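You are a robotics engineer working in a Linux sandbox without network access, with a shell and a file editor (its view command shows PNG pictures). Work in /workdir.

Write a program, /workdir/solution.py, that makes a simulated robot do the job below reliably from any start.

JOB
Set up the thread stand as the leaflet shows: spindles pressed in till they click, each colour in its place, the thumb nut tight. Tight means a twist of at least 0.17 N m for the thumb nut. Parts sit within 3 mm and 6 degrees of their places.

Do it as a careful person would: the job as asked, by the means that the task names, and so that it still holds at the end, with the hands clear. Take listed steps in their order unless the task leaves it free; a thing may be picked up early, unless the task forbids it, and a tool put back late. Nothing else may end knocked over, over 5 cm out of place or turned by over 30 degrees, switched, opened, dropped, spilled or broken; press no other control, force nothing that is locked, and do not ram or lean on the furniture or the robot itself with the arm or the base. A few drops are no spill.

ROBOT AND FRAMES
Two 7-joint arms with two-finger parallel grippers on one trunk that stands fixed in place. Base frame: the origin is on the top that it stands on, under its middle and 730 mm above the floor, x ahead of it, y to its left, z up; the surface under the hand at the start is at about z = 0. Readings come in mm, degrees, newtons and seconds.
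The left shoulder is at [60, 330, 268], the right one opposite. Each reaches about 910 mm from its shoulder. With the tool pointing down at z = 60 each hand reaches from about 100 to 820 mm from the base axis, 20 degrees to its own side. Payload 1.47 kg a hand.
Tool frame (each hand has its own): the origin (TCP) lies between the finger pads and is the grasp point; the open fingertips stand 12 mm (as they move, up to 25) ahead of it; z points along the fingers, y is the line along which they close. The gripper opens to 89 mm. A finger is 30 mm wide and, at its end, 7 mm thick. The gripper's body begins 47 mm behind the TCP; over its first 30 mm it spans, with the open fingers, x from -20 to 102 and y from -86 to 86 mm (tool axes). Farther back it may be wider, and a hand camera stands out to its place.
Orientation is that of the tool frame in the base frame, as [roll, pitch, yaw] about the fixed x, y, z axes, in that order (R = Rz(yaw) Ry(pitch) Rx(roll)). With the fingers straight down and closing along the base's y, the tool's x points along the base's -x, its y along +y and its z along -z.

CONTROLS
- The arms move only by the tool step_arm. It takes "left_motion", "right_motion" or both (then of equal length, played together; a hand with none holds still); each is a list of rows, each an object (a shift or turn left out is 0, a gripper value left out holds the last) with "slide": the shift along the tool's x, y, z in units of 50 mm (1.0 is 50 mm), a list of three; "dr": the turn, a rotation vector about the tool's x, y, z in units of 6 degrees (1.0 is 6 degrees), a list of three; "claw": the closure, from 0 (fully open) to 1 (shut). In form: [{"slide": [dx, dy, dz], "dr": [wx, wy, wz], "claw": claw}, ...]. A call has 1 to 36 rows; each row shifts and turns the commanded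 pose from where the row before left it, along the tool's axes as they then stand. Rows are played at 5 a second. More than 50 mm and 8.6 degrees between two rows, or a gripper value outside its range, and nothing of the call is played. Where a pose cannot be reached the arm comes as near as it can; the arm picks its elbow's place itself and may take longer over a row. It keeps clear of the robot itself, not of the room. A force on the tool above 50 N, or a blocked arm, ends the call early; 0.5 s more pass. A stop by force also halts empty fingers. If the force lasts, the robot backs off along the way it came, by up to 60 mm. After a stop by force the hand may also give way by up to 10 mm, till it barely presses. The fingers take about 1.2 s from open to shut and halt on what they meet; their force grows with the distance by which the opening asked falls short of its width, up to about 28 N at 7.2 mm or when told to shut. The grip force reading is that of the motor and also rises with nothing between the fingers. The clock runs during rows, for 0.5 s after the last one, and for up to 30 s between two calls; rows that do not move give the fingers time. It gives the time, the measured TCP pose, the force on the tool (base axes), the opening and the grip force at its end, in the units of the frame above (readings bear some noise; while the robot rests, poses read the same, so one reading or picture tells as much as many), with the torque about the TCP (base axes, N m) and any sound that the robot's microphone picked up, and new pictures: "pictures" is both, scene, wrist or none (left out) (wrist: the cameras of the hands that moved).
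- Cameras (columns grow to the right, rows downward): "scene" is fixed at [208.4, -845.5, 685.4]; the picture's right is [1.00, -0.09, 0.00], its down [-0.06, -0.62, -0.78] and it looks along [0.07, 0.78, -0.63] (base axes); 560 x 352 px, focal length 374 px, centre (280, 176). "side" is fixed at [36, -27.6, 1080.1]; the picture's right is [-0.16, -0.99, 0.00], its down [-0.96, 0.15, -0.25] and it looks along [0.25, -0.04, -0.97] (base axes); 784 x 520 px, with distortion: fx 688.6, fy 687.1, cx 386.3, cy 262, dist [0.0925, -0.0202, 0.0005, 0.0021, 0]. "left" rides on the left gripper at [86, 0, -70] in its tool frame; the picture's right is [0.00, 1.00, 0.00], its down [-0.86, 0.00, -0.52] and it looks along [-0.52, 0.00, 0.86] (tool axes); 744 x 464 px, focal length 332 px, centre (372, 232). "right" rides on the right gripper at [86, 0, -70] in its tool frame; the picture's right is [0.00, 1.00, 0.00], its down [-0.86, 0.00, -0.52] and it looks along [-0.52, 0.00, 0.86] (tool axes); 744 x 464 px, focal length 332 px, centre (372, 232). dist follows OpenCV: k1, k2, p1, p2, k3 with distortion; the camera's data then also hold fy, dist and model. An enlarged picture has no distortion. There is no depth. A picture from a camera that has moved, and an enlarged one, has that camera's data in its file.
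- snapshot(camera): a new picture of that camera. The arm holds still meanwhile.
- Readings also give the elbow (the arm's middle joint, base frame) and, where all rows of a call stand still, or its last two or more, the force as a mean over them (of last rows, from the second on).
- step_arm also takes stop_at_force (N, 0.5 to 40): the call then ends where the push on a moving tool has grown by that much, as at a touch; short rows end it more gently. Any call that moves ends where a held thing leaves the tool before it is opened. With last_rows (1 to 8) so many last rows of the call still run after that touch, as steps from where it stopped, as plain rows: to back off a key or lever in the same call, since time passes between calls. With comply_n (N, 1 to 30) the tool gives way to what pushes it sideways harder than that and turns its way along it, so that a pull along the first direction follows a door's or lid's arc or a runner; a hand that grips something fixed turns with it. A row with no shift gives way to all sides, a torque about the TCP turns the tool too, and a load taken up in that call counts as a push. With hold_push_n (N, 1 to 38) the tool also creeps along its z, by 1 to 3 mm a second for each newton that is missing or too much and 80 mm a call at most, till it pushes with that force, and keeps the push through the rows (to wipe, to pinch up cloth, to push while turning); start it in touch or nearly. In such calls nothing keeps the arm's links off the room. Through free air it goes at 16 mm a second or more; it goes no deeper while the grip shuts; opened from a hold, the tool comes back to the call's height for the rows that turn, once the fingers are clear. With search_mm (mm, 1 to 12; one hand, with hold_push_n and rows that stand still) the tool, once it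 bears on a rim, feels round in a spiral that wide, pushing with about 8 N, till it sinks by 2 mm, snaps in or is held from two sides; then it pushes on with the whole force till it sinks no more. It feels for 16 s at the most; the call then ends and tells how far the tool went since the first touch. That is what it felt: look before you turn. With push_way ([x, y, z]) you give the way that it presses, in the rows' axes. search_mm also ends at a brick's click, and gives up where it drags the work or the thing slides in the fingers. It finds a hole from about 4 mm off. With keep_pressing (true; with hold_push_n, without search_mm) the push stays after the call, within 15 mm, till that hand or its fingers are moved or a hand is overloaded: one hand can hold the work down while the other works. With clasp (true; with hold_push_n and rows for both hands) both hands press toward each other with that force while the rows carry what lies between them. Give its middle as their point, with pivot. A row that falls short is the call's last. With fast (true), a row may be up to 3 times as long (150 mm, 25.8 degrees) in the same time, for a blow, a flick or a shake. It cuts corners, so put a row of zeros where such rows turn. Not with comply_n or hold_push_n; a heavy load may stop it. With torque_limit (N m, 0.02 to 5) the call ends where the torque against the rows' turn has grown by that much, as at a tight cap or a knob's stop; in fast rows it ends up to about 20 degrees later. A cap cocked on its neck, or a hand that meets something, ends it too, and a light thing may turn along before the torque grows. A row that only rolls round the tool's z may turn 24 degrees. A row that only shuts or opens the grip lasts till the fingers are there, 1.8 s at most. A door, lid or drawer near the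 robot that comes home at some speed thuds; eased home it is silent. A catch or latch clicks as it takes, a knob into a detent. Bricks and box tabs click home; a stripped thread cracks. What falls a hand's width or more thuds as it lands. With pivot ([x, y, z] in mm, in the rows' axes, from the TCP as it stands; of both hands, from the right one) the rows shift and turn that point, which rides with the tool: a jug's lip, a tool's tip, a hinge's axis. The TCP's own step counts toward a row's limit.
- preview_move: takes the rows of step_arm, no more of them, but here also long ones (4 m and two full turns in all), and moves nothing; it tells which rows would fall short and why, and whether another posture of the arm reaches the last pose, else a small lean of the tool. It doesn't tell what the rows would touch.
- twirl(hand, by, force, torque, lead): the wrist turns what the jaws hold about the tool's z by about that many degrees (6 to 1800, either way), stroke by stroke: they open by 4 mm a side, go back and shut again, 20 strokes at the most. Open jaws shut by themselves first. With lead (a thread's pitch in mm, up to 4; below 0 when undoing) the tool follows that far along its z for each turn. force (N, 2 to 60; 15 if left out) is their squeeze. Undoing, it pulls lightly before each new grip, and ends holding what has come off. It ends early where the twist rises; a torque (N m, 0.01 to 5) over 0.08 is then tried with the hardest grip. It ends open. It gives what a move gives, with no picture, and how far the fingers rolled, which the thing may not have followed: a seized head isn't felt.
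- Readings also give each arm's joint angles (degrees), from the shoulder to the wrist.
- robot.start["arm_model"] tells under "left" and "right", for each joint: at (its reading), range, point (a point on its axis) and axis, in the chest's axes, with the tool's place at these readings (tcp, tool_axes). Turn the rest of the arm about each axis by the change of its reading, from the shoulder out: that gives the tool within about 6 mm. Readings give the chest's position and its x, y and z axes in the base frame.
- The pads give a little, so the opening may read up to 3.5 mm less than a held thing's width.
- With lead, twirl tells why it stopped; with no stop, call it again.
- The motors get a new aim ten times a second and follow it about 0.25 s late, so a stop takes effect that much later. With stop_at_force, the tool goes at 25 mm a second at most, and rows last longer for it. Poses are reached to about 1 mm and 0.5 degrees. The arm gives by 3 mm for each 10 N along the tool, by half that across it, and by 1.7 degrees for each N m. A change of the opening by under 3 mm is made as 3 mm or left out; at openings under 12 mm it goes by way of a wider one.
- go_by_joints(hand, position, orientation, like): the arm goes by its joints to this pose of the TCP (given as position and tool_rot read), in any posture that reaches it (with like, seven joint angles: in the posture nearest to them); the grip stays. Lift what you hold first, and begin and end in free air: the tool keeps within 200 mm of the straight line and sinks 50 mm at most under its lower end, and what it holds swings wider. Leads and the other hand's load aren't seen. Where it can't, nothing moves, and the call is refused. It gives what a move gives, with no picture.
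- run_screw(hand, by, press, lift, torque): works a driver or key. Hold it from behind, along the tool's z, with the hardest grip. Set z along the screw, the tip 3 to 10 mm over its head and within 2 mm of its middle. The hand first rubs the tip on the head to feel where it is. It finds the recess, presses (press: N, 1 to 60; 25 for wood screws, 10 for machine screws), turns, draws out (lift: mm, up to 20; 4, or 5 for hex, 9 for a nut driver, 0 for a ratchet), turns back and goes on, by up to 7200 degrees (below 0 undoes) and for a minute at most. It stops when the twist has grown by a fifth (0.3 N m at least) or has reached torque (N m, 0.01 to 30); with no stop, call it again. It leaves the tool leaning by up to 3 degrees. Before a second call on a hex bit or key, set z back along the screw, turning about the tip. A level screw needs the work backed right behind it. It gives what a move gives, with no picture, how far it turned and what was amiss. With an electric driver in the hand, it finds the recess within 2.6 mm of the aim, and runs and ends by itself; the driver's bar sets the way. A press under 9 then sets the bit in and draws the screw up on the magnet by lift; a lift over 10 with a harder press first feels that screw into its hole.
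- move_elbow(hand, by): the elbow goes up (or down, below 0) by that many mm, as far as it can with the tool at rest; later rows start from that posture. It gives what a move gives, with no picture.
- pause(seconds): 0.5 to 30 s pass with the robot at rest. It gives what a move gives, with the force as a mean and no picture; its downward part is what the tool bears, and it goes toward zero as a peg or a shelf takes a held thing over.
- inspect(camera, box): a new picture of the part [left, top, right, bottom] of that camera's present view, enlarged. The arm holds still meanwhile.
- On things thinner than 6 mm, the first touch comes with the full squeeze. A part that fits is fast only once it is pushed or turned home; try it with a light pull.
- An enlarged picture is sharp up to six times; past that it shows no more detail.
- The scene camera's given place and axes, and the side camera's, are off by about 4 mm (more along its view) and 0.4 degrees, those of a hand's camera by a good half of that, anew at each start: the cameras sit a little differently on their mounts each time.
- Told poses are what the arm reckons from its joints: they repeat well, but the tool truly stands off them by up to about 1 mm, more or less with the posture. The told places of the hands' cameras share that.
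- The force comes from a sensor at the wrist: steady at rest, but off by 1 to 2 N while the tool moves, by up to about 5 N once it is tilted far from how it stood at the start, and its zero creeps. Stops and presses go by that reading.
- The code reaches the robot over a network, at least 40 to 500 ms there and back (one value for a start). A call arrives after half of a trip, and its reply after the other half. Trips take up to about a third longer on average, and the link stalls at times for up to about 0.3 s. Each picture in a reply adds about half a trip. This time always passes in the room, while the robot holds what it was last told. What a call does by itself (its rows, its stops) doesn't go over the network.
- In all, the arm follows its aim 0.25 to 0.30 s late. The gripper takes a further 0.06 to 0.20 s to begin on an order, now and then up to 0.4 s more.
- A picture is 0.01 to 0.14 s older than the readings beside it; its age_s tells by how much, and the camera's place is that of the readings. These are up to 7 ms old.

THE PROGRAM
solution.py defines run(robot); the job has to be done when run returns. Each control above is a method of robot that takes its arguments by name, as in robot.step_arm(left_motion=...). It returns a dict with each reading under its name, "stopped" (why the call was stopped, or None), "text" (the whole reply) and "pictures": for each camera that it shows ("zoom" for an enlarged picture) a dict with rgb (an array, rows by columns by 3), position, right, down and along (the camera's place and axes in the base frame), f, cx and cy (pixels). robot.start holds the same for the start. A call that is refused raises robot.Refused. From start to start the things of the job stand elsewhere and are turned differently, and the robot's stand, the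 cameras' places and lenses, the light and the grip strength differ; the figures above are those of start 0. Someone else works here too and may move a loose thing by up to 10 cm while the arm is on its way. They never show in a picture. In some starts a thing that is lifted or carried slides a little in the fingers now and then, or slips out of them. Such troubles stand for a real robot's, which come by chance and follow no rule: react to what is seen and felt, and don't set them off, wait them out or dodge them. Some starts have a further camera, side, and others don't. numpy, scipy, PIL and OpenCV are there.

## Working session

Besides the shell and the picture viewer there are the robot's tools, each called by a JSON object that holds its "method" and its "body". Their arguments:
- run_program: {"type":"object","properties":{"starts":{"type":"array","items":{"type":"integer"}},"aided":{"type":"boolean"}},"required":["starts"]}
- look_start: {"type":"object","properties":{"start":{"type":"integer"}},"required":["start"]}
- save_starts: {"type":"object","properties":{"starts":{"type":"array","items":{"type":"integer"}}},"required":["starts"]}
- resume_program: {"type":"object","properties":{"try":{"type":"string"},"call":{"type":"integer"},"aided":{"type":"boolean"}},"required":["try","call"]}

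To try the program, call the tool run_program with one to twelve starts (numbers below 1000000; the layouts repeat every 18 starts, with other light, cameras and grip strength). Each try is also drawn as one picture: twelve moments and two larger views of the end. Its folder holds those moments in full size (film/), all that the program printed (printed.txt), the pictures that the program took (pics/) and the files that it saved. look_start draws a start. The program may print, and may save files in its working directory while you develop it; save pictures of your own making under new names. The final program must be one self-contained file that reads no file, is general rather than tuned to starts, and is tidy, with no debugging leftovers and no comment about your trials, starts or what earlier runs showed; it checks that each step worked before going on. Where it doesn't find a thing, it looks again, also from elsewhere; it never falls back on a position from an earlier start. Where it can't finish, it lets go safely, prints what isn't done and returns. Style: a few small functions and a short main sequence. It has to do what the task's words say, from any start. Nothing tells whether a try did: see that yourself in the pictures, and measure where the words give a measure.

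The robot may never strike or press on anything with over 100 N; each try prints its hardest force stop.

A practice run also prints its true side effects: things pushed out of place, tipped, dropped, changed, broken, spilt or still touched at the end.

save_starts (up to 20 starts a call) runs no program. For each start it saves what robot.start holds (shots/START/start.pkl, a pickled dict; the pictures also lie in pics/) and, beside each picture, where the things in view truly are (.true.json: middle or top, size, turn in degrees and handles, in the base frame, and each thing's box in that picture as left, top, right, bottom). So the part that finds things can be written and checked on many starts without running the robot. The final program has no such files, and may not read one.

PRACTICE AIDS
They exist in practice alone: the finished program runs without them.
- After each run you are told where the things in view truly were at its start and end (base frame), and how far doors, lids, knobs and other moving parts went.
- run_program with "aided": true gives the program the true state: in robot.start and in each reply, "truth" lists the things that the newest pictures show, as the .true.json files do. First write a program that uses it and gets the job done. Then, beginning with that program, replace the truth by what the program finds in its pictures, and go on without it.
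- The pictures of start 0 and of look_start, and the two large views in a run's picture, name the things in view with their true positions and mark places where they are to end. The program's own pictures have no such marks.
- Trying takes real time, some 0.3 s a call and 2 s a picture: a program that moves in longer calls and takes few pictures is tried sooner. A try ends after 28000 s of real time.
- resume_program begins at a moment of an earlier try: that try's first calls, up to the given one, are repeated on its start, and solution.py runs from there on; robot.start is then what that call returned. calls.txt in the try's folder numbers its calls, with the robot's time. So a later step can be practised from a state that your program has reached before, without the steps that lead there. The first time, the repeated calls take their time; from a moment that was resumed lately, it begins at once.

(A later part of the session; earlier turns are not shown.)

```bash
cd /workdir && cat src/10_geometry.py src/20_models.py src/30_vision.py
```

```text
"""Sets up the thread stand as its leaflet shows, using the two hand cameras and the wrist force sensors.

Lengths are in mm, angles in degrees, forces in N. A pose is a 4x4 matrix in the robot's base frame.
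"""
import re
from contextlib import suppress
from dataclasses import dataclass, replace
from functools import cached_property, lru_cache
from itertools import product

import cv2
import numpy as np
from scipy.spatial.transform import Rotation

X, Y, Z = np.eye(3)
FAR = 30.0


# ------------------------------------------------------------------ geometry

def shift(x=0.0, y=0.0, z=0.0):
    pose = np.eye(4)
    pose[:3, 3] = x, y, z
    return pose


def turn(rotation_vector):
    pose = np.eye(4)
    pose[:3, :3] = cv2.Rodrigues(np.radians(np.asarray(rotation_vector, float)))[0]
    return pose


def turn_of(pose):
    return Rotation.from_matrix(pose[:3, :3]).as_rotvec(degrees=True)


def nudged(pose, move=(0, 0, 0), rotation_vector=(0, 0, 0)):
    """The pose moved, and turned about its own origin, both in the base's axes."""
    result = turn(rotation_vector) @ pose
    result[:3, 3] = pose[:3, 3] + move
    return result


def apply(pose, points):
    return np.asarray(points, float) @ pose[:3, :3].T + pose[:3, 3]


def inverse(pose):
    return np.linalg.inv(pose)


def norm(vectors):
    return np.linalg.norm(vectors, axis=-1)


def unit(vectors):
    return vectors / np.maximum(norm(vectors), 1e-9)[..., None]


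def angle_between(a, b):
    return np.degrees(np.arctan2(norm(np.cross(a, b)), a @ b))


def swing(a, b):
    """The rotation vector of the shortest turn from direction a to direction b."""
    return unit(np.cross(a, b) + 1e-8 * X) * angle_between(a, b)


def tilt_of(pose):
    return angle_between(pose[:3, 2], Z)


def some(rows, count):
    return rows[np.linspace(0, len(rows) - 1, min(count, len(rows))).astype(int)]


def grid(half_width, step):
    """Level points around the origin."""
    line = np.arange(-(half_width // step), half_width // step + 1) * step
    return np.array([(x, y, 0) for x in line for y in line])


def circle(count):
    angles = np.arange(count) * 2 * np.pi / count
    return np.stack([np.cos(angles), np.sin(angles)], 1)


class Solid:
    """A convex body between two level outlines of equally many corners."""

    def __init__(self, low, high, z0, z1, pose=np.eye(4)):
        count = len(low)
        self.low = apply(pose, np.c_[low, np.full(count, z0)])
        self.high = apply(pose, np.c_[high, np.full(count, z1)])
        self.corners = np.vstack([self.low, self.high])
        self.least, self.most = self.corners.min(0), self.corners.max(0)
        sides = unit(np.cross(np.roll(self.low, -1, 0) - self.low, self.high - self.low))
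        self.normals = np.vstack([sides, -pose[:3, 2], pose[:3, 2]])
        self.offsets = (self.normals * np.vstack([self.low, self.low[0], self.high[0]])).sum(1)

    def edges(self, spacing):
        """Points along the edges, with each one's direction and the normals of its two faces."""
        count, rows = len(self.low), []
        for i in range(count):
            j = (i + 1) % count
            for a, b, face in ((self.low[i], self.low[j], count), (self.high[i], self.high[j], count + 1),
                               (self.low[j], self.high[j], j)):
                steps = max(1, round(norm(b - a) / spacing)) if norm(b - a) > 0.05 else 0
                rows += [(a + (b - a) * (k + 0.5) / steps, unit(b - a), self.normals[i], self.normals[face])
                         for k in range(steps)]
        return np.array(rows)

    def distance(self, points):
        """Signed distance of the points; it is understated next to an edge."""
        return (points @ self.normals.T - self.offsets).max(-1)

    def hides(self, eye, points, slack=0.15):
        """Which of the points have this body between them and the eye."""
        start = points @ self.normals.T - self.offsets + slack
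        end = eye @ self.normals.T - self.offsets + slack
        crossing = start / np.where(start == end, 1e-9, start - end)
        enter = np.where(start > 0, np.where(end > 0, 2, crossing), 0).max(1)
        leave = np.where((end > 0) & (start <= 0), crossing, 1).min(1)
        return enter < leave


def drum(z0, z1, r0, r1=None, at=(0, 0), count=48, pose=np.eye(4)):
    outline = circle(count) / np.cos(np.pi / count)
    return Solid(outline * r0 + at, outline * (r1 or r0) + at, z0, z1, pose)


def rim(z, radius, at=(0, 0), count=32, facing=1, square=False):
    """The edge of a round or square hole in a level face, in the form of Solid.edges."""
    out = circle(count)
    points = out / np.abs(out).max(1, keepdims=True) if square else out
    out = np.trunc(points * 1.001) if square else out
    rows = np.zeros((count, 4, 3))
    rows[:, 0], rows[:, 1, :2], rows[:, 2] = np.c_[points * radius + at, np.full(count, z)], out[:, ::-1] * [-1, 1], Z * facing
    return rows[norm(out) < 1.1]


def block(xs, ys, zs, radius=0, pose=np.eye(4)):
    (x0, x1), (y0, y1) = sorted(xs), sorted(ys)
    centres = [(x1 - radius, y1 - radius), (x0 + radius, y1 - radius),
               (x0 + radius, y0 + radius), (x1 - radius, y0 + radius)]
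    arcs = [np.roll(circle(24), -6 * k, 0)[:7 if radius else 1] * radius + centre for k, centre in enumerate(centres)]
    return Solid(np.vstack(arcs), np.vstack(arcs), *zs, pose)


class Shape:
    """A rigid thing made of solids. Its marks are rims of holes: they are seen, but hide nothing."""

    def __init__(self, *solids, marks=(), spacing=1.5, true_to=0.45, bare=0):
        self.solids, self.marks, self.spacing, self.true_to = solids, marks, spacing, true_to
        self.bare = solids[len(solids) - bare:]
        self.corners = np.vstack([solid.corners for solid in solids])
        self.middle = (self.corners.min(0) + self.corners.max(0)) / 2
        self.radius = norm(self.corners - self.middle).max()

    @cached_property
    def edges(self):
        return np.vstack([solid.edges(self.spacing) for solid in self.solids] + list(self.marks))

    def contour(self, eye):
        """The points and directions of the creases and outlines that are seen from the eye."""
        points, directions, first, second = self.edges.transpose(1, 0, 2)
        front = [((eye - points) * normals).sum(1) > 0 for normals in (first, second)]
        sharp = (first * second).sum(1) < 0.85
        seen = np.flatnonzero(np.where(sharp, front[0] | front[1], front[0] ^ front[1]))
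        probes = points + 2 * first * (norm(second) == 0)[:, None]
        for solid in self.solids:
            seen = seen[~solid.hides(eye, probes[seen])]
        return points[seen], directions[seen]

    def hides(self, eye, points):
        hidden = np.zeros(len(points), bool)
        near = norm(np.cross(self.middle - eye, unit(points - eye))) < self.radius
        for solid in self.solids if near.any() else ():
            hidden[near] |= solid.hides(eye, points[near], -0.2)
        return hidden

    def skin(self, eye):
        """Points at which the eye sees the thing's colour."""
        points = self.core
        for solid in self.bare:
            points = points[~solid.hides(eye, points)]
        return points

    @cached_property
    def core(self):
        """Points a little way inside the first solid."""
        first = self.solids[0]
        return some(self.feelers[first.distance(self.feelers) < 0.7], 120) * 0.8 + first.corners.mean(0) * 0.2

    def girths(self, heights):
        """The width along y at these heights."""
        return 2 * np.max([np.interp(heights, (solid.least[2], solid.most[2]), (solid.low[:, 1].max(), solid.high[:, 1].max()), 0, 0)
                           for solid in self.solids], 0)

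    @cached_property
    def feelers(self):
        """Edge points about 4 mm apart."""
        points = self.edges[:, 0]
        return points[np.unique(np.floor(points / 4), axis=0, return_index=True)[1]]

    def gap_to(self, points, radii=0.0):
        """How near the points (or balls around them) come to the shape, up to FAR."""
        gap = FAR
        for solid in self.solids:
            near = np.maximum(solid.least - points, points - solid.most).max(1) - radii < gap
            if near.any():
                gap = min(gap, (solid.distance(points[near]) - np.broadcast_to(radii, near.shape)[near]).min())
        return gap


def gap_between(shape, pose, other, other_pose):
    """How near two shapes come, up to FAR; below 0 where they overlap."""
    relative = inverse(pose) @ other_pose
    corners = apply(relative, other.corners)
    if np.maximum(shape.corners.min(0) - corners.max(0), corners.min(0) - shape.corners.max(0)).max() > FAR:
        return FAR
    return min(shape.gap_to(apply(relative, other.feelers)), other.gap_to(apply(inverse(relative), shape.feelers)))


# ------------------------------------------------------------------ the kit

# In the stand's frame x runs to the right and y to the mast, as in the leaflet's view from above.
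PLATE_TOP, SEAT_TOP, PIN_TOP, SOCKET_TOP = 20.0, 32.0, 34.8, 50.0
SEATS = ((-75, -10), (0, -10), (75, -10))
PINS = ((-37.5, -47), (37.5, -47))
SOCKET = (0, 42)
THREAD_PITCH, THREAD_LENGTH = 1.0, 6.0
BOARD_TOP = 8.0
RACK_SPINDLES = ((-15, -65), (-15, 0), (-15, 65))
RACK_MAST = (80, 50)


def post(at, half, zs):
    return block((at[0] - half, at[0] + half), (at[1] - half, at[1] + half), zs)


STAND = Shape(
    block((-124.8, 124.8), (-61.7, 61.7), (4, 18.7), 21.6), post(SOCKET, 11.3, (PLATE_TOP, SOCKET_TOP)),
    *[drum(PLATE_TOP, SEAT_TOP, 25.85, at=at) for at in SEATS],
    *[drum(PLATE_TOP, PIN_TOP - 1, 2.6, at=at, count=12) for at in PINS],
    marks=[rim(*size, at, 24) for at in SEATS for size in ((SEAT_TOP, 5.5), (SEAT_TOP - 1.5, 4.05))]
    + [rim(PIN_TOP, 1.6, at, 12) for at in PINS], spacing=4)
RACK = Shape(
    block((-125, 125), (-105, 105), (0, BOARD_TOP), 10), post(RACK_MAST, 12.6, (BOARD_TOP, 42)),
    *[drum(BOARD_TOP, 30, 10, at=at, count=24) for at in RACK_SPINDLES], spacing=4)
TRAY = Shape(block((-125, 125), (-110, 110), (0, BOARD_TOP), 10),
             *[block((74, 113), (y - 4.5, y + 4.5), (BOARD_TOP, 20)) for y in (-55, 55)], spacing=4)
SHEET = shift(z=8) @ turn(-60 * Y)
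LEAFLET = Shape(block((11.5, 78), (-169, -32), (0, 0.1), 12, SHEET), block((0, 297), (-210, 210), (-2, 0), 0, SHEET), spacing=8)
BOBBIN = Shape(drum(0.8, 10.8, 9.9), drum(0, 0.8, 10.45), drum(10.8, 11.6, 10.45),
               marks=[rim(11.6, 3.3), rim(0, 3.3, facing=-1)], bare=2)
SPINDLE = Shape(drum(1, 99, 4, count=24), drum(0, 1, 3, 4, count=24), drum(99, 100, 4, 3, count=24), spacing=2)
HOLDER = Shape(drum(0, 34, 17.1, 12), marks=[rim(34, 4.45)])
CONE = Shape(drum(5.5, 70.7, 24, 15.7), drum(0, 5.5, 25.1, 24.1), drum(70.7, 78, 11.25, 10.05), marks=[rim(78, 6.8)], bare=2)
MAST = Shape(post((0, 0), 6, (0, 180.4)), post((0, 0), 4, (180.4, 188)),
             drum(188, 196.4, 3, count=16), drum(196.4, 198, 3, 2, count=16),
             marks=[rim(0, 6.05, count=80, square=True)], spacing=3)
BAR = Shape(block((-92, 92), (-10, 10), (0, 8)), *[drum(4, 5, 5.7, at=(x, -27.2), count=24) for x, _ in SEATS],
            marks=[rim(8, 4.4, square=True)], spacing=3)
NUT = Shape(drum(10.8, 18.9, 11.3), drum(0, 10.8, 7.95), drum(18.9, 21.1, 11.3, 9.75), true_to=0.9)


# ------------------------------------------------------------------ pictures

WAYS = 12
LOOSE = (5, 5, 4, 0.4, 0.4, 2)
SCATTER = np.random.default_rng(0).normal(size=(3000, 6)) * np.linspace(0.3, 1.3, 3000)[:, None]


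def camera_pose(shot):
    pose = shift(*shot['position'])
    pose[:3, :3] = Rotation.from_matrix(np.array([shot['right'], shot['down'], shot['along']]).T).as_matrix()
    return pose


def table_grey(rgb):
    """The colour of the bare table, from a picture that shows much of it."""
    pixels = rgb[:len(rgb) * 5 // 8:4, ::4][15:, 37:-37].reshape(-1, 3).astype(float)
    return np.median(pixels[(np.ptp(pixels, axis=1) < 0.25 * pixels.max(1)) & (pixels.max(1) > 50)], 0)


class Picture:
    """A hand camera's picture. grey is the table's colour in it; screens are (shape, pose) pairs that hide things."""

    def __init__(self, shot, camera, grey=None, screens=()):
        self.rgb, self.focal, self.camera, self.grey, self.screens = shot['rgb'], shot['f'], camera, grey, screens
        self.centre = np.array([shot['cx'], shot['cy']]) - 0.5
        self.size = np.array(self.rgb.shape[1::-1])

    @property
    def eye(self):
        return self.camera[:3, 3]

    @cached_property
    def tones(self):
        return np.log(cv2.GaussianBlur(self.rgb.astype(np.float32), (0, 0), 0.8) + 60)

    @cached_property
    def colours(self):
        """A mask for each colour."""
        rgb = np.log((cv2.GaussianBlur(self.rgb.astype(np.float32), (0, 0), 0.8) + 4) / (self.grey + 4))
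        red, blue, light = rgb[..., 0] - rgb[..., 1], rgb[..., 2] - rgb[..., 1], rgb.max(-1)
        masks = {'green': red < -0.11,
                 'red': red + 0.6 * blue > 0.24,
                 'blue': (blue > 0.05) & (blue - 0.1 * light > 0.13),
                 'yellow': (blue < -0.42) & (light > -0.9) | (blue < -0.15) & (light > 0.35),
                 'black': (light < -0.38) & (red < 0.23) & (blue < 0.08),
                 'wood': (red > 0.13) & (blue < -0.2) & (light > -0.7),
                 'steel': (np.abs(red) < 0.12) & (np.abs(blue + 0.06) < 0.12) & self.busy}
        return {name: mask.astype(np.float32) for name, mask in masks.items()}

    @cached_property
    def slopes(self):
        """The tones' gradients as complex numbers, squared so that opposite ones add up."""
        return (((cv2.Sobel(self.tones, -1, 1, 0) + 1j * cv2.Sobel(self.tones, -1, 0, 1)) / 4) ** 2).sum(-1)

    @property
    def busy(self):
        """A mask of what lies within a few mm of an edge."""
        to_edge = cv2.distanceTransform((np.abs(self.slopes) < 0.06 ** 2).astype(np.uint8), cv2.DIST_L2, 3)
        return to_edge < 5 * self.focal / self.eye[2]

    def edge_maps(self, reach):
        """For each of WAYS directions, how clear an edge across it is within reach (pixels) of each pixel."""
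        clearness = np.clip((np.sqrt(np.abs(self.slopes)) - 0.03) / 0.1, 0, 1)
        disc, maps = cv2.getStructuringElement(cv2.MORPH_ELLIPSE, (int(reach) * 2 + 1,) * 2), []
        for way in range(WAYS):
            across = np.cos(np.angle(self.slopes) - 2 * np.pi * way / WAYS) > 0.8
            maps.append(cv2.GaussianBlur(cv2.dilate((clearness * across).astype(np.float32), disc), (0, 0), 0.3 + reach / 2))
        return np.pad(maps, ((0, 0), (1, 1), (1, 1)), constant_values=0.4)

    def project(self, points, camera=None):
        camera = self.camera if camera is None else camera
        local = (points - camera[:3, 3]) @ camera[:3, :3]
        return self.centre + self.focal * local[..., :2] / np.maximum(local[..., 2:], 1)

    def cells(self, points):
        """The rows and columns of the points in a map that has a rim of one pixel for all outside the picture."""
        pixels = np.clip(self.project(points) + 1.5, 0, self.size + 1).astype(int)
        return pixels[..., 1], pixels[..., 0]

    def normals(self, points, directions):
        return unit(self.project(points + 0.1 * directions) - self.project(points))[:, ::-1] * [1, -1]

    def ways(self, points, directions):
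        return np.round(np.arctan2(*self.normals(points, directions).T[::-1]) * WAYS / np.pi).astype(int) % WAYS

    def contour(self, shape, pose):
        """A shape's contour points and their directions, thinned out where an edge is seen nearly end on."""
        eye = apply(inverse(pose), self.eye)
        points, directions = shape.contour(eye)
        spans = np.minimum(norm(np.cross(directions, unit(points - eye))) / 0.3, 1)
        kept = np.diff(np.floor(np.cumsum(spans)), prepend=0) > 0
        return apply(pose, points[kept]), directions[kept] @ pose[:3, :3].T

    def shown_contour(self, shape, pose):
        points, directions = self.contour(shape, pose)
        shown = self.shows(points)
        return points[shown], directions[shown]

    def on_level(self, pixels, height):
        """Where the rays through the pixels meet a level plane."""
        flat = (np.asarray(pixels, float) - self.centre) / self.focal
        rays = np.concatenate([flat, np.ones_like(flat[..., :1])], -1) @ self.camera[:3, :3].T
        return self.eye + rays * (height - self.eye[2]) / np.minimum(rays[..., 2:], -0.05)

    def scale(self, point):
        """Pixels per mm at a point."""
        return self.focal / max((point - self.eye) @ self.camera[:3, 2], 20)

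    def shows(self, points, border=3):
        pixels = self.project(points)
        shown = ((pixels > border) & (pixels < self.size - 1 - border)).all(-1)
        for shape, pose in self.screens:
            shown[shown] = ~shape.hides(apply(inverse(pose), self.eye), apply(inverse(pose), points[shown]))
        return shown

    @cached_property
    def uncovered(self):
        """A mask of all but the screens."""
        pixels = np.dstack(np.meshgrid(*[np.arange(1.5, length, 4) for length in self.size]))
        mask = self.shows(self.on_level(pixels.reshape(-1, 2), PLATE_TOP + 2), 0).reshape(pixels.shape[:2])
        return cv2.erode(mask.astype(np.uint8).repeat(4, 0).repeat(4, 1), np.ones((5, 5), np.uint8))

    def sample(self, image, pixels):
        flat = pixels.reshape(len(pixels), -1, 2).astype(np.float32)
        values = cv2.remap(image, flat, None, cv2.INTER_LINEAR, borderMode=cv2.BORDER_REPLICATE)
        return values.reshape(*pixels.shape[:-1], -1)

    def edges_near(self, pixels, normals, reach):
        """How far along each normal the likeliest edge lies, and how clear it is (0 to 1)."""
        steps = np.arange(-np.ceil(reach) - 2, np.ceil(reach) + 3)
        lines = pixels[:, None] + steps[:, None] * normals[:, None]
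        along = (normals[:, ::-1] * [1, -1])[:, None]
        tones = np.mean([self.sample(self.tones, lines + k * along) for k in (-1.5, 0, 1.5)], 0)
        slope = norm(tones[:, 2:] - tones[:, :-2])
        before, peak, after, steps = slope[:, :-2], slope[:, 1:-1], slope[:, 2:], steps[2:-2]
        clearness = np.clip((peak - 0.02) / 0.06, 0, None) * ((peak >= before) & (peak > after))
        best = np.arange(len(pixels)), (np.sqrt(clearness) * np.exp(-1.5 * (steps / reach) ** 2)).argmax(1)
        fraction = (before - after)[best] / np.minimum(2 * (before - 2 * peak + after)[best], -1e-6)
        return steps[best[1]] + np.clip(fraction, -1, 1), np.minimum(clearness[best], 1)


@dataclass
class Match:
    """Contour points of a shape, paired with edges in a picture."""
    points: np.ndarray
    pixels: np.ndarray
    normals: np.ndarray
    weights: np.ndarray
    tolerance: float

    def misses(self, picture, pose, camera=None):
        seen = picture.project(apply(pose, self.points), camera)
        return ((seen - self.pixels) * self.normals).sum(1) / self.tolerance


def match_edges(picture, shape, pose, reach):
    points, directions = picture.shown_contour(shape, pose)
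    pixels, normals = picture.project(points), picture.normals(points, directions)
    reach = max(reach * picture.scale(apply(pose, shape.middle)), 2)
    offsets, clearness = picture.edges_near(pixels, normals, reach) if len(points) else np.zeros((2, 0))
    tolerance = reach / 3
    weights = np.sqrt(clearness / (1 + (offsets / tolerance) ** 2))
    return Match(apply(inverse(pose), points), pixels + offsets[:, None] * normals, normals, weights, tolerance)


def scatter_scores(picture, shape, guess, spread, about):
    """How well the contour lies on edges after each of many small moves away from the guess."""
    points, directions = (some(rows, 120) for rows in picture.shown_contour(shape, guess))
    local, moves = apply(inverse(about), points), (SCATTER * spread)[:, None]
    moved = apply(about, local + moves[..., :3] + np.cross(np.radians(moves[..., 3:]), local))
    edges = picture.edge_maps(0.2 * max(spread[:3]) * picture.scale(apply(guess, shape.middle)))
    return edges[(picture.ways(points, directions), *picture.cells(moved))].sum(1)


def fit_edges(pictures, shape, guess, spread, about=None, in_view=0.0):
    """Lays a shape's contour on the pictures' edges. Gives the pose and the share of the contour that agrees.

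    spread says how far the pose may be from the guess: three shifts and three turns in the frame about, else in
    the base's axes at the shape's middle. What is missing from the share in_view counts as not agreeing.
    """
    def pose_at(values):
        move, rotation = (values * spread).reshape(2, 3)
        return about @ shift(*move) @ turn(rotation) @ inverse(about) @ guess

    def refined(values, reach):
        def residuals(values):
            pose = pose_at(values)
            return np.concatenate([m.weights * m.misses(p, pose) for p, m in zip(pictures, matches)] + [3 * values])

        for near in np.maximum(np.geomspace(reach, 0.7 * shape.true_to, 4 + int(2 * reach)), shape.true_to):
            matches = [match_edges(picture, shape, pose_at(values), near) for picture in pictures]
            values = gauss_newton(residuals, values)
        weights = np.concatenate([m.weights for m in matches])
        return pose_at(values), (weights > 0.5).sum() / max(len(weights), in_view * whole, 30)

    about = shift(*apply(guess, shape.middle)) if about is None else about
    whole = sum(len(picture.contour(shape, guess)[0]) for picture in pictures)
    scores = sum(scatter_scores(picture, shape, guess, spread, about) for picture in pictures)
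    return best([refined(np.zeros(6), 3)] + [refined(values, 1.5) for values in SCATTER[np.argsort(-scores)[:3]]])


def best(fits):
    return max(fits, key=lambda fit: fit[1])


def gauss_newton(residuals, values, step=1e-3):
    now = residuals(values)
    slopes = np.array([(residuals(values + step * axis) - now) / step for axis in np.eye(len(values))]).T
    return values - np.linalg.lstsq(slopes, now, rcond=None)[0]


def fit_mount(pictures, shape, guess):
    """From pictures of one shape taken from several sides: the camera's offset on its mount, and the shape's pose."""
    spread = np.array([3, 3, 3, 0.3, 0.3, 0.3, 5, 5, 0.5, 0.1, 0.1, 3])

    def poses_at(values):
        move, rotation, *nudge = (values * spread).reshape(4, 3)
        return shift(*move) @ turn(rotation), nudged(guess, *nudge)

    def residuals(values):
        offset, pose = poses_at(values)
        misses = [m.weights * m.misses(p, pose, p.camera @ offset) for p, m in zip(pictures, matches)]
        return np.concatenate(misses + [10 * values])

    matches = [match_edges(p, shape, fit_edges([p], shape, guess, LOOSE)[0], 0.5) for p in pictures]
    values = np.zeros(12)
    for _ in range(3):
        values = gauss_newton(residuals, values)
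    return poses_at(values)
```

```bash
cd /workdir && cat src/40_robot.py src/45_kinds.py src/47_search.py src/50_hand.py
```

```text
# ------------------------------------------------------------------ the robot's body

DOWN = turn(180 * X)
TRUNK = Shape(block((-110, 84), (-28, 28), (85, 125)), drum(0, 85, 52, count=16),
              drum(0, 700, 26, count=12, pose=shift(z=115) @ turn(-14 * Y)), spacing=6)
# An arm's column, with the space that the robot keeps free around it.
COLUMN = Shape(drum(0, 16, 65), drum(16, 25, 48), drum(25, 36, 71, 82), drum(36, 320, 82), spacing=6)
TABLE = Shape(block((-2000, 2000), (-2000, 2000), (-500, 0)), spacing=4000)


def tool_turn(yaw, pitch=0.0):
    """Fingers down and the camera toward yaw; a positive pitch lifts the camera over the fingers."""
    return turn(yaw * Z) @ DOWN @ turn(pitch * Y)


def tip_reach(opening):
    return np.interp(opening, (0, 12, 25, 40, 60, 75, 89), (24.4, 25.1, 25.1, 24, 20.9, 17.2, 12.3))


@lru_cache(None)
def finger_shape(opening):
    tip, half, solids = tip_reach(opening), opening / 2, []
    for side in (-1, 1):
        for width, ys, zs in ((15, (half, half + 7), (tip - 45, tip)), (8, (half, half + 14), (tip - 45, tip - 9)),
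                              (15, (half + 2, half + 21), (tip - 56, tip - 36)),
                              (15, (8 + half / 2, half + 20), (-60, tip - 52)),
                              (8, (half + 5, half + 40), (-60, tip - 50)), (8, (20, 54 + 0.8 * half), (-100, tip - 59))):
            solids.append(block((-width, width), side * np.array(ys), zs))
    return Shape(*solids, spacing=3)


@lru_cache(None)
def hand_shape(*openings):
    """The gripper with its camera, and with its fingers at each of the openings."""
    body = Solid(block((-37, 37), (-46, 46), (0, 1)).low[:, :2], block((-21, 21), (-51, 51), (0, 1)).low[:, :2], -150, -47)
    return Shape(*[solid for opening in openings for solid in finger_shape(opening).solids], body,
                 drum(-290, -150, 42, count=16), block((-10, 10), (35, 56), (-176, -154)),
                 block((-56, -20), (-18, 18), (-122, -85)), block((74, 110), (-14, 14), (-105, -68)),
                 block((20, 80), (-7, 7), (-132, -92)), spacing=5)


class Chain:
    """An arm's kinematics."""

    def __init__(self, model, chest):
        self.rest, self.limits = np.array(model['at']), np.array(model['range'])
        self.points, self.axes = apply(chest, model['point']), np.array(model['axis']) @ chest[:3, :3].T
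        self.tool = shift(*model['tcp'])
        self.tool[:3, :3] = np.array(model['tool_axes']).T
        self.tool = chest @ self.tool
        self.shoulder = self.points[0]

    def forward(self, joints):
        """A point on each joint's axis, the axes, and the tool's pose."""
        frame, points, axes = np.eye(4), [], []
        for point, axis, angle in zip(self.points, self.axes, joints - self.rest):
            points.append(frame[:3, :3] @ point + frame[:3, 3])
            axes.append(frame[:3, :3] @ axis)
            joint = turn(axis * angle)
            joint[:3, 3] = point - joint[:3, :3] @ point
            frame = frame @ joint
        return np.array(points), np.array(axes), frame @ self.tool

    def solve(self, pose, swivel):
        """Joint angles for a pose, with the third joint at swivel; None where there are none."""
        way = pose[:3, 3] - 247 * pose[:3, 2] - self.shoulder
        heading = np.degrees(np.arctan2(way[1], way[0])) * np.sign(self.axes[0, 2])
        joints = np.array([heading - swivel, -15, swivel, 115, 0, 80, 0])
        _, axes, tool = self.forward(joints)
        joints[6] = turn_of(pose @ inverse(tool)) @ axes[6]
        moving = [0, 1, 3, 4, 5, 6]
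        for _ in range(25):
            points, axes, tool = self.forward(joints)
            error = np.r_[(pose - tool)[:3, 3] / 300, cv2.Rodrigues(pose[:3, :3] @ tool[:3, :3].T)[0].ravel()]
            if norm(error) < 1e-3:
                joints[6] = (joints[6] + 180) % 360 - 180
                return joints if self.is_usable(joints) else None
            slopes = np.c_[np.cross(axes, tool[:3, 3] - points) / 300, axes][moving]
            step = np.linalg.solve(slopes @ slopes.T + 1e-3 * np.eye(6), slopes @ error)
            joints[moving] += np.degrees(step / max(1, norm(step) / 0.6))
        return None

    def is_usable(self, joints):
        """Whether the joints are off their stops, the wrist is bent and the forearm is clear of the shoulder."""
        slack = np.minimum(joints - self.limits[:, 0], self.limits[:, 1] - joints)
        return slack.min() > 4 and slack[3] > 4 + 0.12 * abs(joints[2]) and slack[6] > 12 and joints[5] > 12

    def may_reach(self, pose):
        way = pose[:3, 3] - 247 * pose[:3, 2] - self.shoulder
        return norm(way[:2]) > 60 and 160 < norm(way) < 750

    def balls(self, joints):
        """Centres and radii of balls that cover the links from the shoulder to the wrist."""
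        points, axes, _ = self.forward(joints)
        shoulder, elbow, wrist = points[[1, 3, 5]]
        centres = [shoulder + 72 * axes[1], shoulder - 72 * axes[1], elbow + 72 * axes[3], elbow - 72 * axes[3],
                   wrist + 45 * axes[5], wrist - 45 * axes[5],
                   *np.linspace(shoulder, elbow, 5), *np.linspace(elbow, wrist, 7)[1:]]
        return np.array(centres), np.array([50] * 6 + [60] * 10 + [48])


# ------------------------------------------------------------------ the things and their places

ROUND = 24
PLAY = 8
HOVER = 16.0
PITCHES = (0, 15, -15, 30, -30, 45, -45, 60, -60, 75, 90, -90, -120, -135, 150)


@dataclass
class Grip:
    """The tool's pose in a part's frame, the width between the pads, and how awkward that hold is."""
    tool: np.ndarray
    width: int
    cost: float = 0.0

    @property
    def pitch(self):
        return angle_between(self.tool[:3, 2], -Z)

    @property
    def fingertips(self):
        """The height of the fingers' lowest point over the part's bottom."""
        return apply(self.tool, finger_shape(self.width).corners)[:, 2].min()


@dataclass(eq=False)
class Kind:
    """What the things of one make have in common."""
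    shape: Shape
    step: float             # the spacing of the places at which it is sought
    tilts: tuple = (0,)     # the tilts at which it may come to rest
    levels: tuple = (4,)    # about how high its support may be
    faces: float = 180      # how far it may be turned away from the robot
    turns: int = 1          # in how many turns about its axis it is the same
    flips: bool = False     # whether either end may be up
    heights: tuple = ()     # points on its axis that may be gripped
    bites: tuple = ()       # where such a point may lie on the pads: aside from their middle, and in from their tips
    entry: float = 0        # how far it slides on or into its host
    peek: tuple = ()        # where it is held beside its place, so that the camera can tell it from its host
    steepest: float = 95    # the greatest pitch of a grip with which it is put in its place
    topples: float = 0      # let go at a smaller tilt than this it ends up standing; 0 if it cannot stand

    def resting(self, attitude, spot):
        """The pose with that attitude, its middle over the spot and its lowest point level with it."""
        pose = attitude @ shift(*-self.shape.middle)
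        return nudged(pose, spot - Z * apply(pose, self.shape.corners)[:, 2].min())

    @cached_property
    def rests(self):
        """Its resting poses over the origin."""
        poses = []
        for tilt, level in product(self.tilts, self.levels):
            sweep = np.sin(np.radians(tilt)) if self.turns == ROUND else 1
            count = 1 + int(sweep * self.faces / 45 * self.shape.radius / self.step)
            poses += [self.resting(turn(yaw * Z) @ turn(tilt * X), level * Z)
                      for yaw in np.linspace(-self.faces, self.faces, count, endpoint=False)]
        return poses

    def alike(self, pose):
        """The poses that come to the same as this one."""
        if self.turns == ROUND:
            pose = pose @ turn(-Z * np.degrees(np.arctan2(pose[2, 0], pose[2, 1])))
        ends = [np.eye(4), shift(*2 * self.shape.middle) @ DOWN][:1 + self.flips]
        return np.array([pose @ end @ turn(Z * 360 * k / self.turns) for end in ends for k in range(self.turns)])

    def can_be_fitted(self, hand, grip):
        """Whether a grip leaves its place in view and lets it go all the way down; a nut has to be in line with the tool."""
        in_view = hand.sees(apply(inverse(grip.tool), -(self.entry + HOVER) * Z))
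        in_line = self is not NUTS or norm(apply(grip.tool, 20 * Z)[:2]) < 2.5
        return grip.pitch < self.steepest and in_view and in_line and (self is not BOBBINS or grip.fingertips > 3.5)

    @cached_property
    def grips(self):
        grips, along = [], np.arange(-30, 31)
        for pitch, height, (aside, bite), side in product(PITCHES, self.heights, self.bites, (1, -1)):
            sine, cosine = np.sin(np.radians(pitch)), np.cos(np.radians(pitch))
            on_pad = (np.abs(side * aside + along * sine) <= 15) & (bite + along * cosine >= 0) | (along == 0)
            girths = self.shape.girths(height + along[on_pad])
            width = round(girths.max())
            cost = 0.4 * (self.heights.index(height) + self.bites.index((aside, bite))) + 9 / (girths > 0).sum()
            for yaw in (0, 180)[:1 + (self.turns == 1)] if aside or side > 0 else ():
                tool = shift(z=height) @ tool_turn(yaw, pitch) @ shift(-side * aside, 0, bite - tip_reach(width))
                if gap_between(hand_shape(width + PLAY), tool, self.shape, np.eye(4)) > 1:
                    grips.append(Grip(tool, width, cost))
        return grips


STANDS = Kind(STAND, 8)
RACKS = Kind(RACK, 8, levels=(0,))
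TRAYS = Kind(TRAY, 8, levels=(0,), faces=90)
LEAFLETS = Kind(LEAFLET, 8, levels=(7,), faces=20)
BOBBINS = Kind(BOBBIN, 2, (0, 30, 60, 90), (4, 24), turns=ROUND, flips=True,
               heights=(9.5, 7, 5), bites=((0, 4), (7, 2.5), (12, 2.5)), entry=15, steepest=50, topples=35)
SPINDLES = Kind(SPINDLE, 3, (90, 70), (4, 24), turns=ROUND, flips=True,
                heights=(85, 93, 70, 50), bites=((0, 13), (0, 2.8), (10, 1.6)), entry=12)
HOLDERS = Kind(HOLDER, 3, (0, 20, 70, 98, 125, 180), (4, 24), turns=ROUND,
               heights=(26, 17), bites=((0, 8), (7, 8), (10, 5)), entry=88, steepest=50, topples=22)
CONES = Kind(CONE, 4, (0, 16, 45, 75, 98, 115), (4, 24), turns=ROUND,
             heights=(60, 45), bites=((0, 8), (10, 5)), entry=88, topples=12)
MASTS = Kind(MAST, 4, (90, 70, 110), (4, 24), turns=4, heights=(160, 130, 100), bites=((0, 18), (0, 4.5), (10, 3.3)),
             entry=30, peek=(18, 18))
BARS = Kind(BAR, 5, levels=(4, 20), heights=(4,), bites=((25, 2.8), (45, 2.8)),
            entry=18, peek=(0, -28), steepest=35, topples=5)
NUTS = Kind(NUT, 2, (0, 25, 75, 100, 155, 180), (4, 24), turns=ROUND,
            heights=(15, 3), bites=((0, 6), (0, 3), (6, 3), (11, 3)), entry=10, steepest=6, topples=18)


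@dataclass(eq=False)
class Thing:
    """A thing on the table."""
    name: str
    kind: Kind
    colour: str
    host: object = None     # the thing that a part goes on
    seat: object = None     # its place in the host's frame
    base: object = None     # the thing in which it is stuck at present
    pose: object = None     # where it was last seen, or is likely to be
    hint: object = None     # while it is lost: the pose about which to seek it
    done: bool = False

    @property
    def lost(self):
        return self.pose is None or self.hint is not None

    @property
    def shape(self):
        return self.kind.shape

    @property
    def middle(self):
        return apply(self.pose, self.shape.middle)

    @property
    def corners(self):
        return apply(self.pose, self.shape.corners)

    @property
    def place(self):
        return self.host.pose @ self.seat

    @property
    def offset(self):
        """A part's pose in the frame of its place."""
        return min(inverse(self.place) @ self.kind.alike(self.pose), key=lambda offset: -np.trace(offset))

    @property
    def height(self):
        return self.offset[2, 3]

    @property
    def righted(self):
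        """Its pose once it has rocked upright about its lowest point."""
        pivot = shift(*self.corners[self.corners[:, 2].argmin()])
        return pivot @ turn(swing(self.pose[:3, 2], Z)) @ inverse(pivot) @ self.pose

    @property
    def is_rod(self):
        return self.kind in (SPINDLES, MASTS)

    def doubt(self, why):
        """Marks the thing as lost, and gives the Setback to raise."""
        self.hint = self.pose if self.hint is None else self.hint
        return Setback(f'the {self.name} {why}')


def parts_in_order(stand):
    """The parts in the leaflet's order."""
    sides = ('left', 'middle', 'right')
    bobbins = [Thing(f'{colour} bobbin', BOBBINS, colour, stand, shift(*at, PLATE_TOP))
               for colour, at in zip(('red', 'blue'), PINS)]
    spindles = [Thing(f'{side} spindle', SPINDLES, 'steel', stand, shift(*at, PLATE_TOP)) for side, at in zip(sides, SEATS)]
    holders = [Thing(f'{side} cone holder', HOLDERS, 'black', stand, shift(*at, SEAT_TOP)) for side, at in zip(sides, SEATS)]
    cones = [Thing(f'{colour} cone', CONES, colour, stand, shift(*at, SEAT_TOP))
             for colour, at in zip(('red', 'yellow', 'blue'), SEATS)]
    mast = Thing('mast', MASTS, 'steel', stand, shift(*SOCKET, PLATE_TOP))
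    bar = Thing('guide bar', BARS, 'black', mast, shift(z=180.4))
    return [*bobbins, *spindles, *holders, *cones, mast, bar, Thing('thumb nut', NUTS, 'yellow', mast, shift(z=188.4))]


def search(picture, thing, centre, half_width, step):
    """Tries a thing's resting poses all over a square of the table. Gives (pose, score) pairs, the likeliest first."""
    shape, scale = thing.shape, picture.scale(centre)
    mask, edges = picture.colours[thing.colour] * picture.uncovered, picture.edge_maps(0.5 * step * scale)
    to_colour = np.pad(cv2.distanceTransform((mask == 0).astype(np.uint8), cv2.DIST_L2, 3), 1, mode='edge') / scale
    mask, found, offsets = np.pad(mask, 1, constant_values=0.6), [], grid(min(10 * step, half_width), step)
    for tile, rest in product(grid(half_width + 10 * step, 21 * step) + centre * (X + Y), thing.kind.rests):
        pose = shift(*tile) @ rest
        spots = offsets[to_colour[picture.cells(apply(pose, shape.core.mean(0)) + offsets)] < 9 + thing.kind.step]
        if len(spots):
            skin = apply(pose, some(shape.skin(apply(inverse(pose), picture.eye)), 30))
            shares = mask[picture.cells(skin + spots[:, None])].sum(1) / max(len(skin), 3)
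            spots, shares = spots[shares > 0.3], shares[shares > 0.3]
        if len(spots):
            points, directions = (some(rows, 100) for rows in picture.contour(shape, pose))
            scores = edges[(picture.ways(points, directions), *picture.cells(points + spots[:, None]))].mean(1) * np.sqrt(shares)
            found.append((nudged(pose, spots[scores.argmax()]), scores.max()))
    return sorted(found, key=lambda fit: -fit[1])


# ------------------------------------------------------------------ moving and looking

SWIVELS = (0, 30, -30, 55, -55, 75, -75)
OPEN = 89


class Setback(Exception):
    """A step did not go as planned; look again and start it anew."""


class NoWay(Setback):
    """An arm cannot get to a pose."""


class GiveUp(Exception):
    """The job cannot be finished."""


class Link:
    """The robot and its newest readings."""

    def __init__(self, robot):
        self.robot, self.readings, self.still, self.clicked = robot, robot.start, True, False

    def call(self, control, **arguments):
        try:
            reply = getattr(self.robot, control)(**arguments)
        except self.robot.Refused as refusal:
            raise NoWay(f'{control} was refused: {refusal}') from None
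        if 'time' in reply:
            self.readings, self.still = reply, control == 'pause'
        self.clicked |= bool(re.search('heard:.*(snap|click)', reply['text']))
        return reply

    def settle(self):
        if not self.still:
            self.call('pause', seconds=0.5)


class Hand:
    """One arm with its gripper and camera."""

    def __init__(self, link, name):
        self.link, self.name = link, name
        start = link.robot.start
        chest = shift(*start['chest position'])
        chest[:3, :3] = np.array(start['chest axes']).T
        self.chain = Chain(start['arm_model'][name], chest)
        shot = link.call('snapshot', camera=name)['pictures'][name]
        self.lens = Picture(shot, np.eye(4))
        self.told_mount = inverse(self.pose) @ camera_pose(shot)
        self.mount = self.told_mount
        self.park = shift(self.chain.shoulder[0] + 300, self.chain.shoulder[1], 330) @ tool_turn(0, 12)
        self.park_joints = self.chain.solve(self.park, 0)
        self.grey, self.load, self.load_pose, self.load_home = None, None, None, None
        self.aim = self.pose

    def read(self, reading):
        return np.array(self.link.readings[f'{self.name}_{reading}'])

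    @property
    def pose(self):
        pose = shift(*self.read('position'))
        pose[:3, :3] = Rotation.from_euler('xyz', self.read('tool_rot'), degrees=True).as_matrix()
        return pose

    @property
    def joints(self):
        return self.read('joint angles')

    @property
    def opening(self):
        return float(self.read('opening'))

    @property
    def grip(self):
        return Grip(inverse(self.load_pose), round(self.opening))

    def sees(self, point):
        """Whether a point in the tool's frame is in the camera's view."""
        return self.lens.shows(apply(inverse(self.mount), point))

    def command(self, control, goal=None, **arguments):
        """Runs a control and keeps track of the commanded pose and the load. Tells why it stopped early, or None."""
        stopped = self.link.call(control, **arguments)['stopped']
        arrived = goal is not None and not stopped and norm((self.pose - goal)[:3, 3]) < 3
        self.aim = goal if arrived else self.pose
        if self.load:
            self.load.pose = self.pose @ self.load_pose
            if self.opening < 3 or 'left the tool' in (stopped or ''):
                self.lose_load()
        return stopped

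    def unload(self):
        """Stops tracking the load. Over its place or where it came from, it is likely to slide down there."""
        part, self.load = self.load, None
        part.hint = part.pose
        for haunt in (self.load_home, part.place):
            if norm((apply(haunt, part.shape.middle) - apply(part.hint, part.shape.middle))[:2]) < 10:
                part.pose = haunt
        return part

    def release(self):
        """Opens the fingers a little; if they catch on something, a bit higher up. Gives the part that they held."""
        opening = self.opening + PLAY
        for _ in range(4):
            self.set_opening(opening)
            if self.opening > opening - 3:
                return self.unload()
            self.slide(1.5 * Z)
        raise Setback('the fingers do not open')

    def lose_load(self):
        part = self.unload()
        self.set_opening(np.ptp(part.shape.solids[0].corners[:, 1]) + PLAY)
        self.slide(70 * Z, stop_at_force=10)
        raise part.doubt('slipped out of the fingers')

    def play(self, rows, goal=None, **options):
        return self.command('step_arm', goal, **{f'{self.name}_motion': rows}, **options)

    def set_opening(self, opening):
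        if abs(opening - self.opening) > 2:
            self.play([{'claw': float(np.clip(1 - opening / OPEN, 0, 1))}], self.aim)

    def glide(self, goal, pace=25.0, **options):
        """Moves in a straight line, by about pace mm a row. Tells why it stopped early, or None."""
        step = inverse(self.aim) @ goal
        count = int(np.clip(np.ceil(max(norm(step[:3, 3]) / pace, norm(turn_of(step)) / 5)), 1, 36))
        rotation = turn_of(step) / count
        rows = [{'slide': (turn(-k * rotation)[:3, :3] @ step[:3, 3] / count / 50).tolist(),
                 'dr': (rotation / 6).tolist()} for k in range(count)]
        return self.play(rows, goal, **options)

    def slide(self, move, pace=25.0, **options):
        return self.glide(nudged(self.aim, move), pace, **options)

    def feel_to(self, pose):
        """Moves gently to a pose's position. Tells whether it came near enough."""
        for _ in range(2):
            touched = self.slide((pose - self.aim)[:3, 3], pace=4, stop_at_force=5)
            if norm((self.pose - pose)[:3, 3]) < 3:
                if touched:
                    self.slide(-1.5 * pose[:3, 2])
                return True
        return False

    def twirl(self, by, **options):
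        """Turns the load on a thread. Gives how far the fingers rolled and why they stopped early, or None."""
        stopped = self.command('twirl', hand=self.name, by=by, lead=float(np.sign(by)) * THREAD_PITCH, **options)
        return self.link.readings['fingers rolled'], stopped

    def swing_to(self, pose, joints):
        angles = Rotation.from_matrix(pose[:3, :3]).as_euler('xyz', degrees=True)
        stopped = self.command('go_by_joints', pose, hand=self.name, position=pose[:3, 3].tolist(),
                               orientation=angles.tolist(), like=joints.tolist())
        if stopped:
            raise Setback(stopped)

    def look(self, points=None, border=8.0, screens=()):
        """A picture, enlarged so that it just holds the points with a border (mm) around them."""
        self.link.settle()
        box = None if points is None else self.box_around(points, border)
        if box is None:
            shot = self.link.call('snapshot', camera=self.name)['pictures'][self.name]
        else:
            shot = self.link.call('inspect', camera=self.name, box=box)['pictures']['zoom']
        tool = camera_pose(shot) @ inverse(self.told_mount)
        return Picture(shot, tool @ self.mount, self.grey, [(finger_shape(round(self.opening)), tool), *screens])

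    def box_around(self, points, border):
        local = apply(inverse(self.pose @ self.mount), np.atleast_2d(points))
        pixels, size = self.lens.project(local), self.lens.size
        low, high = np.clip(pixels.min(0), 0, size), np.clip(pixels.max(0), 0, size)
        share = max(((high - low + 2 * border * self.lens.scale(local.mean(0))) / size).max(), 1 / 6)
        if share > 0.9:
            return None
        corner = np.clip((low + high - share * size) / 2, 0, (1 - share) * size)
        return [round(float(value)) for value in (*corner, *(corner + share * size))]
```

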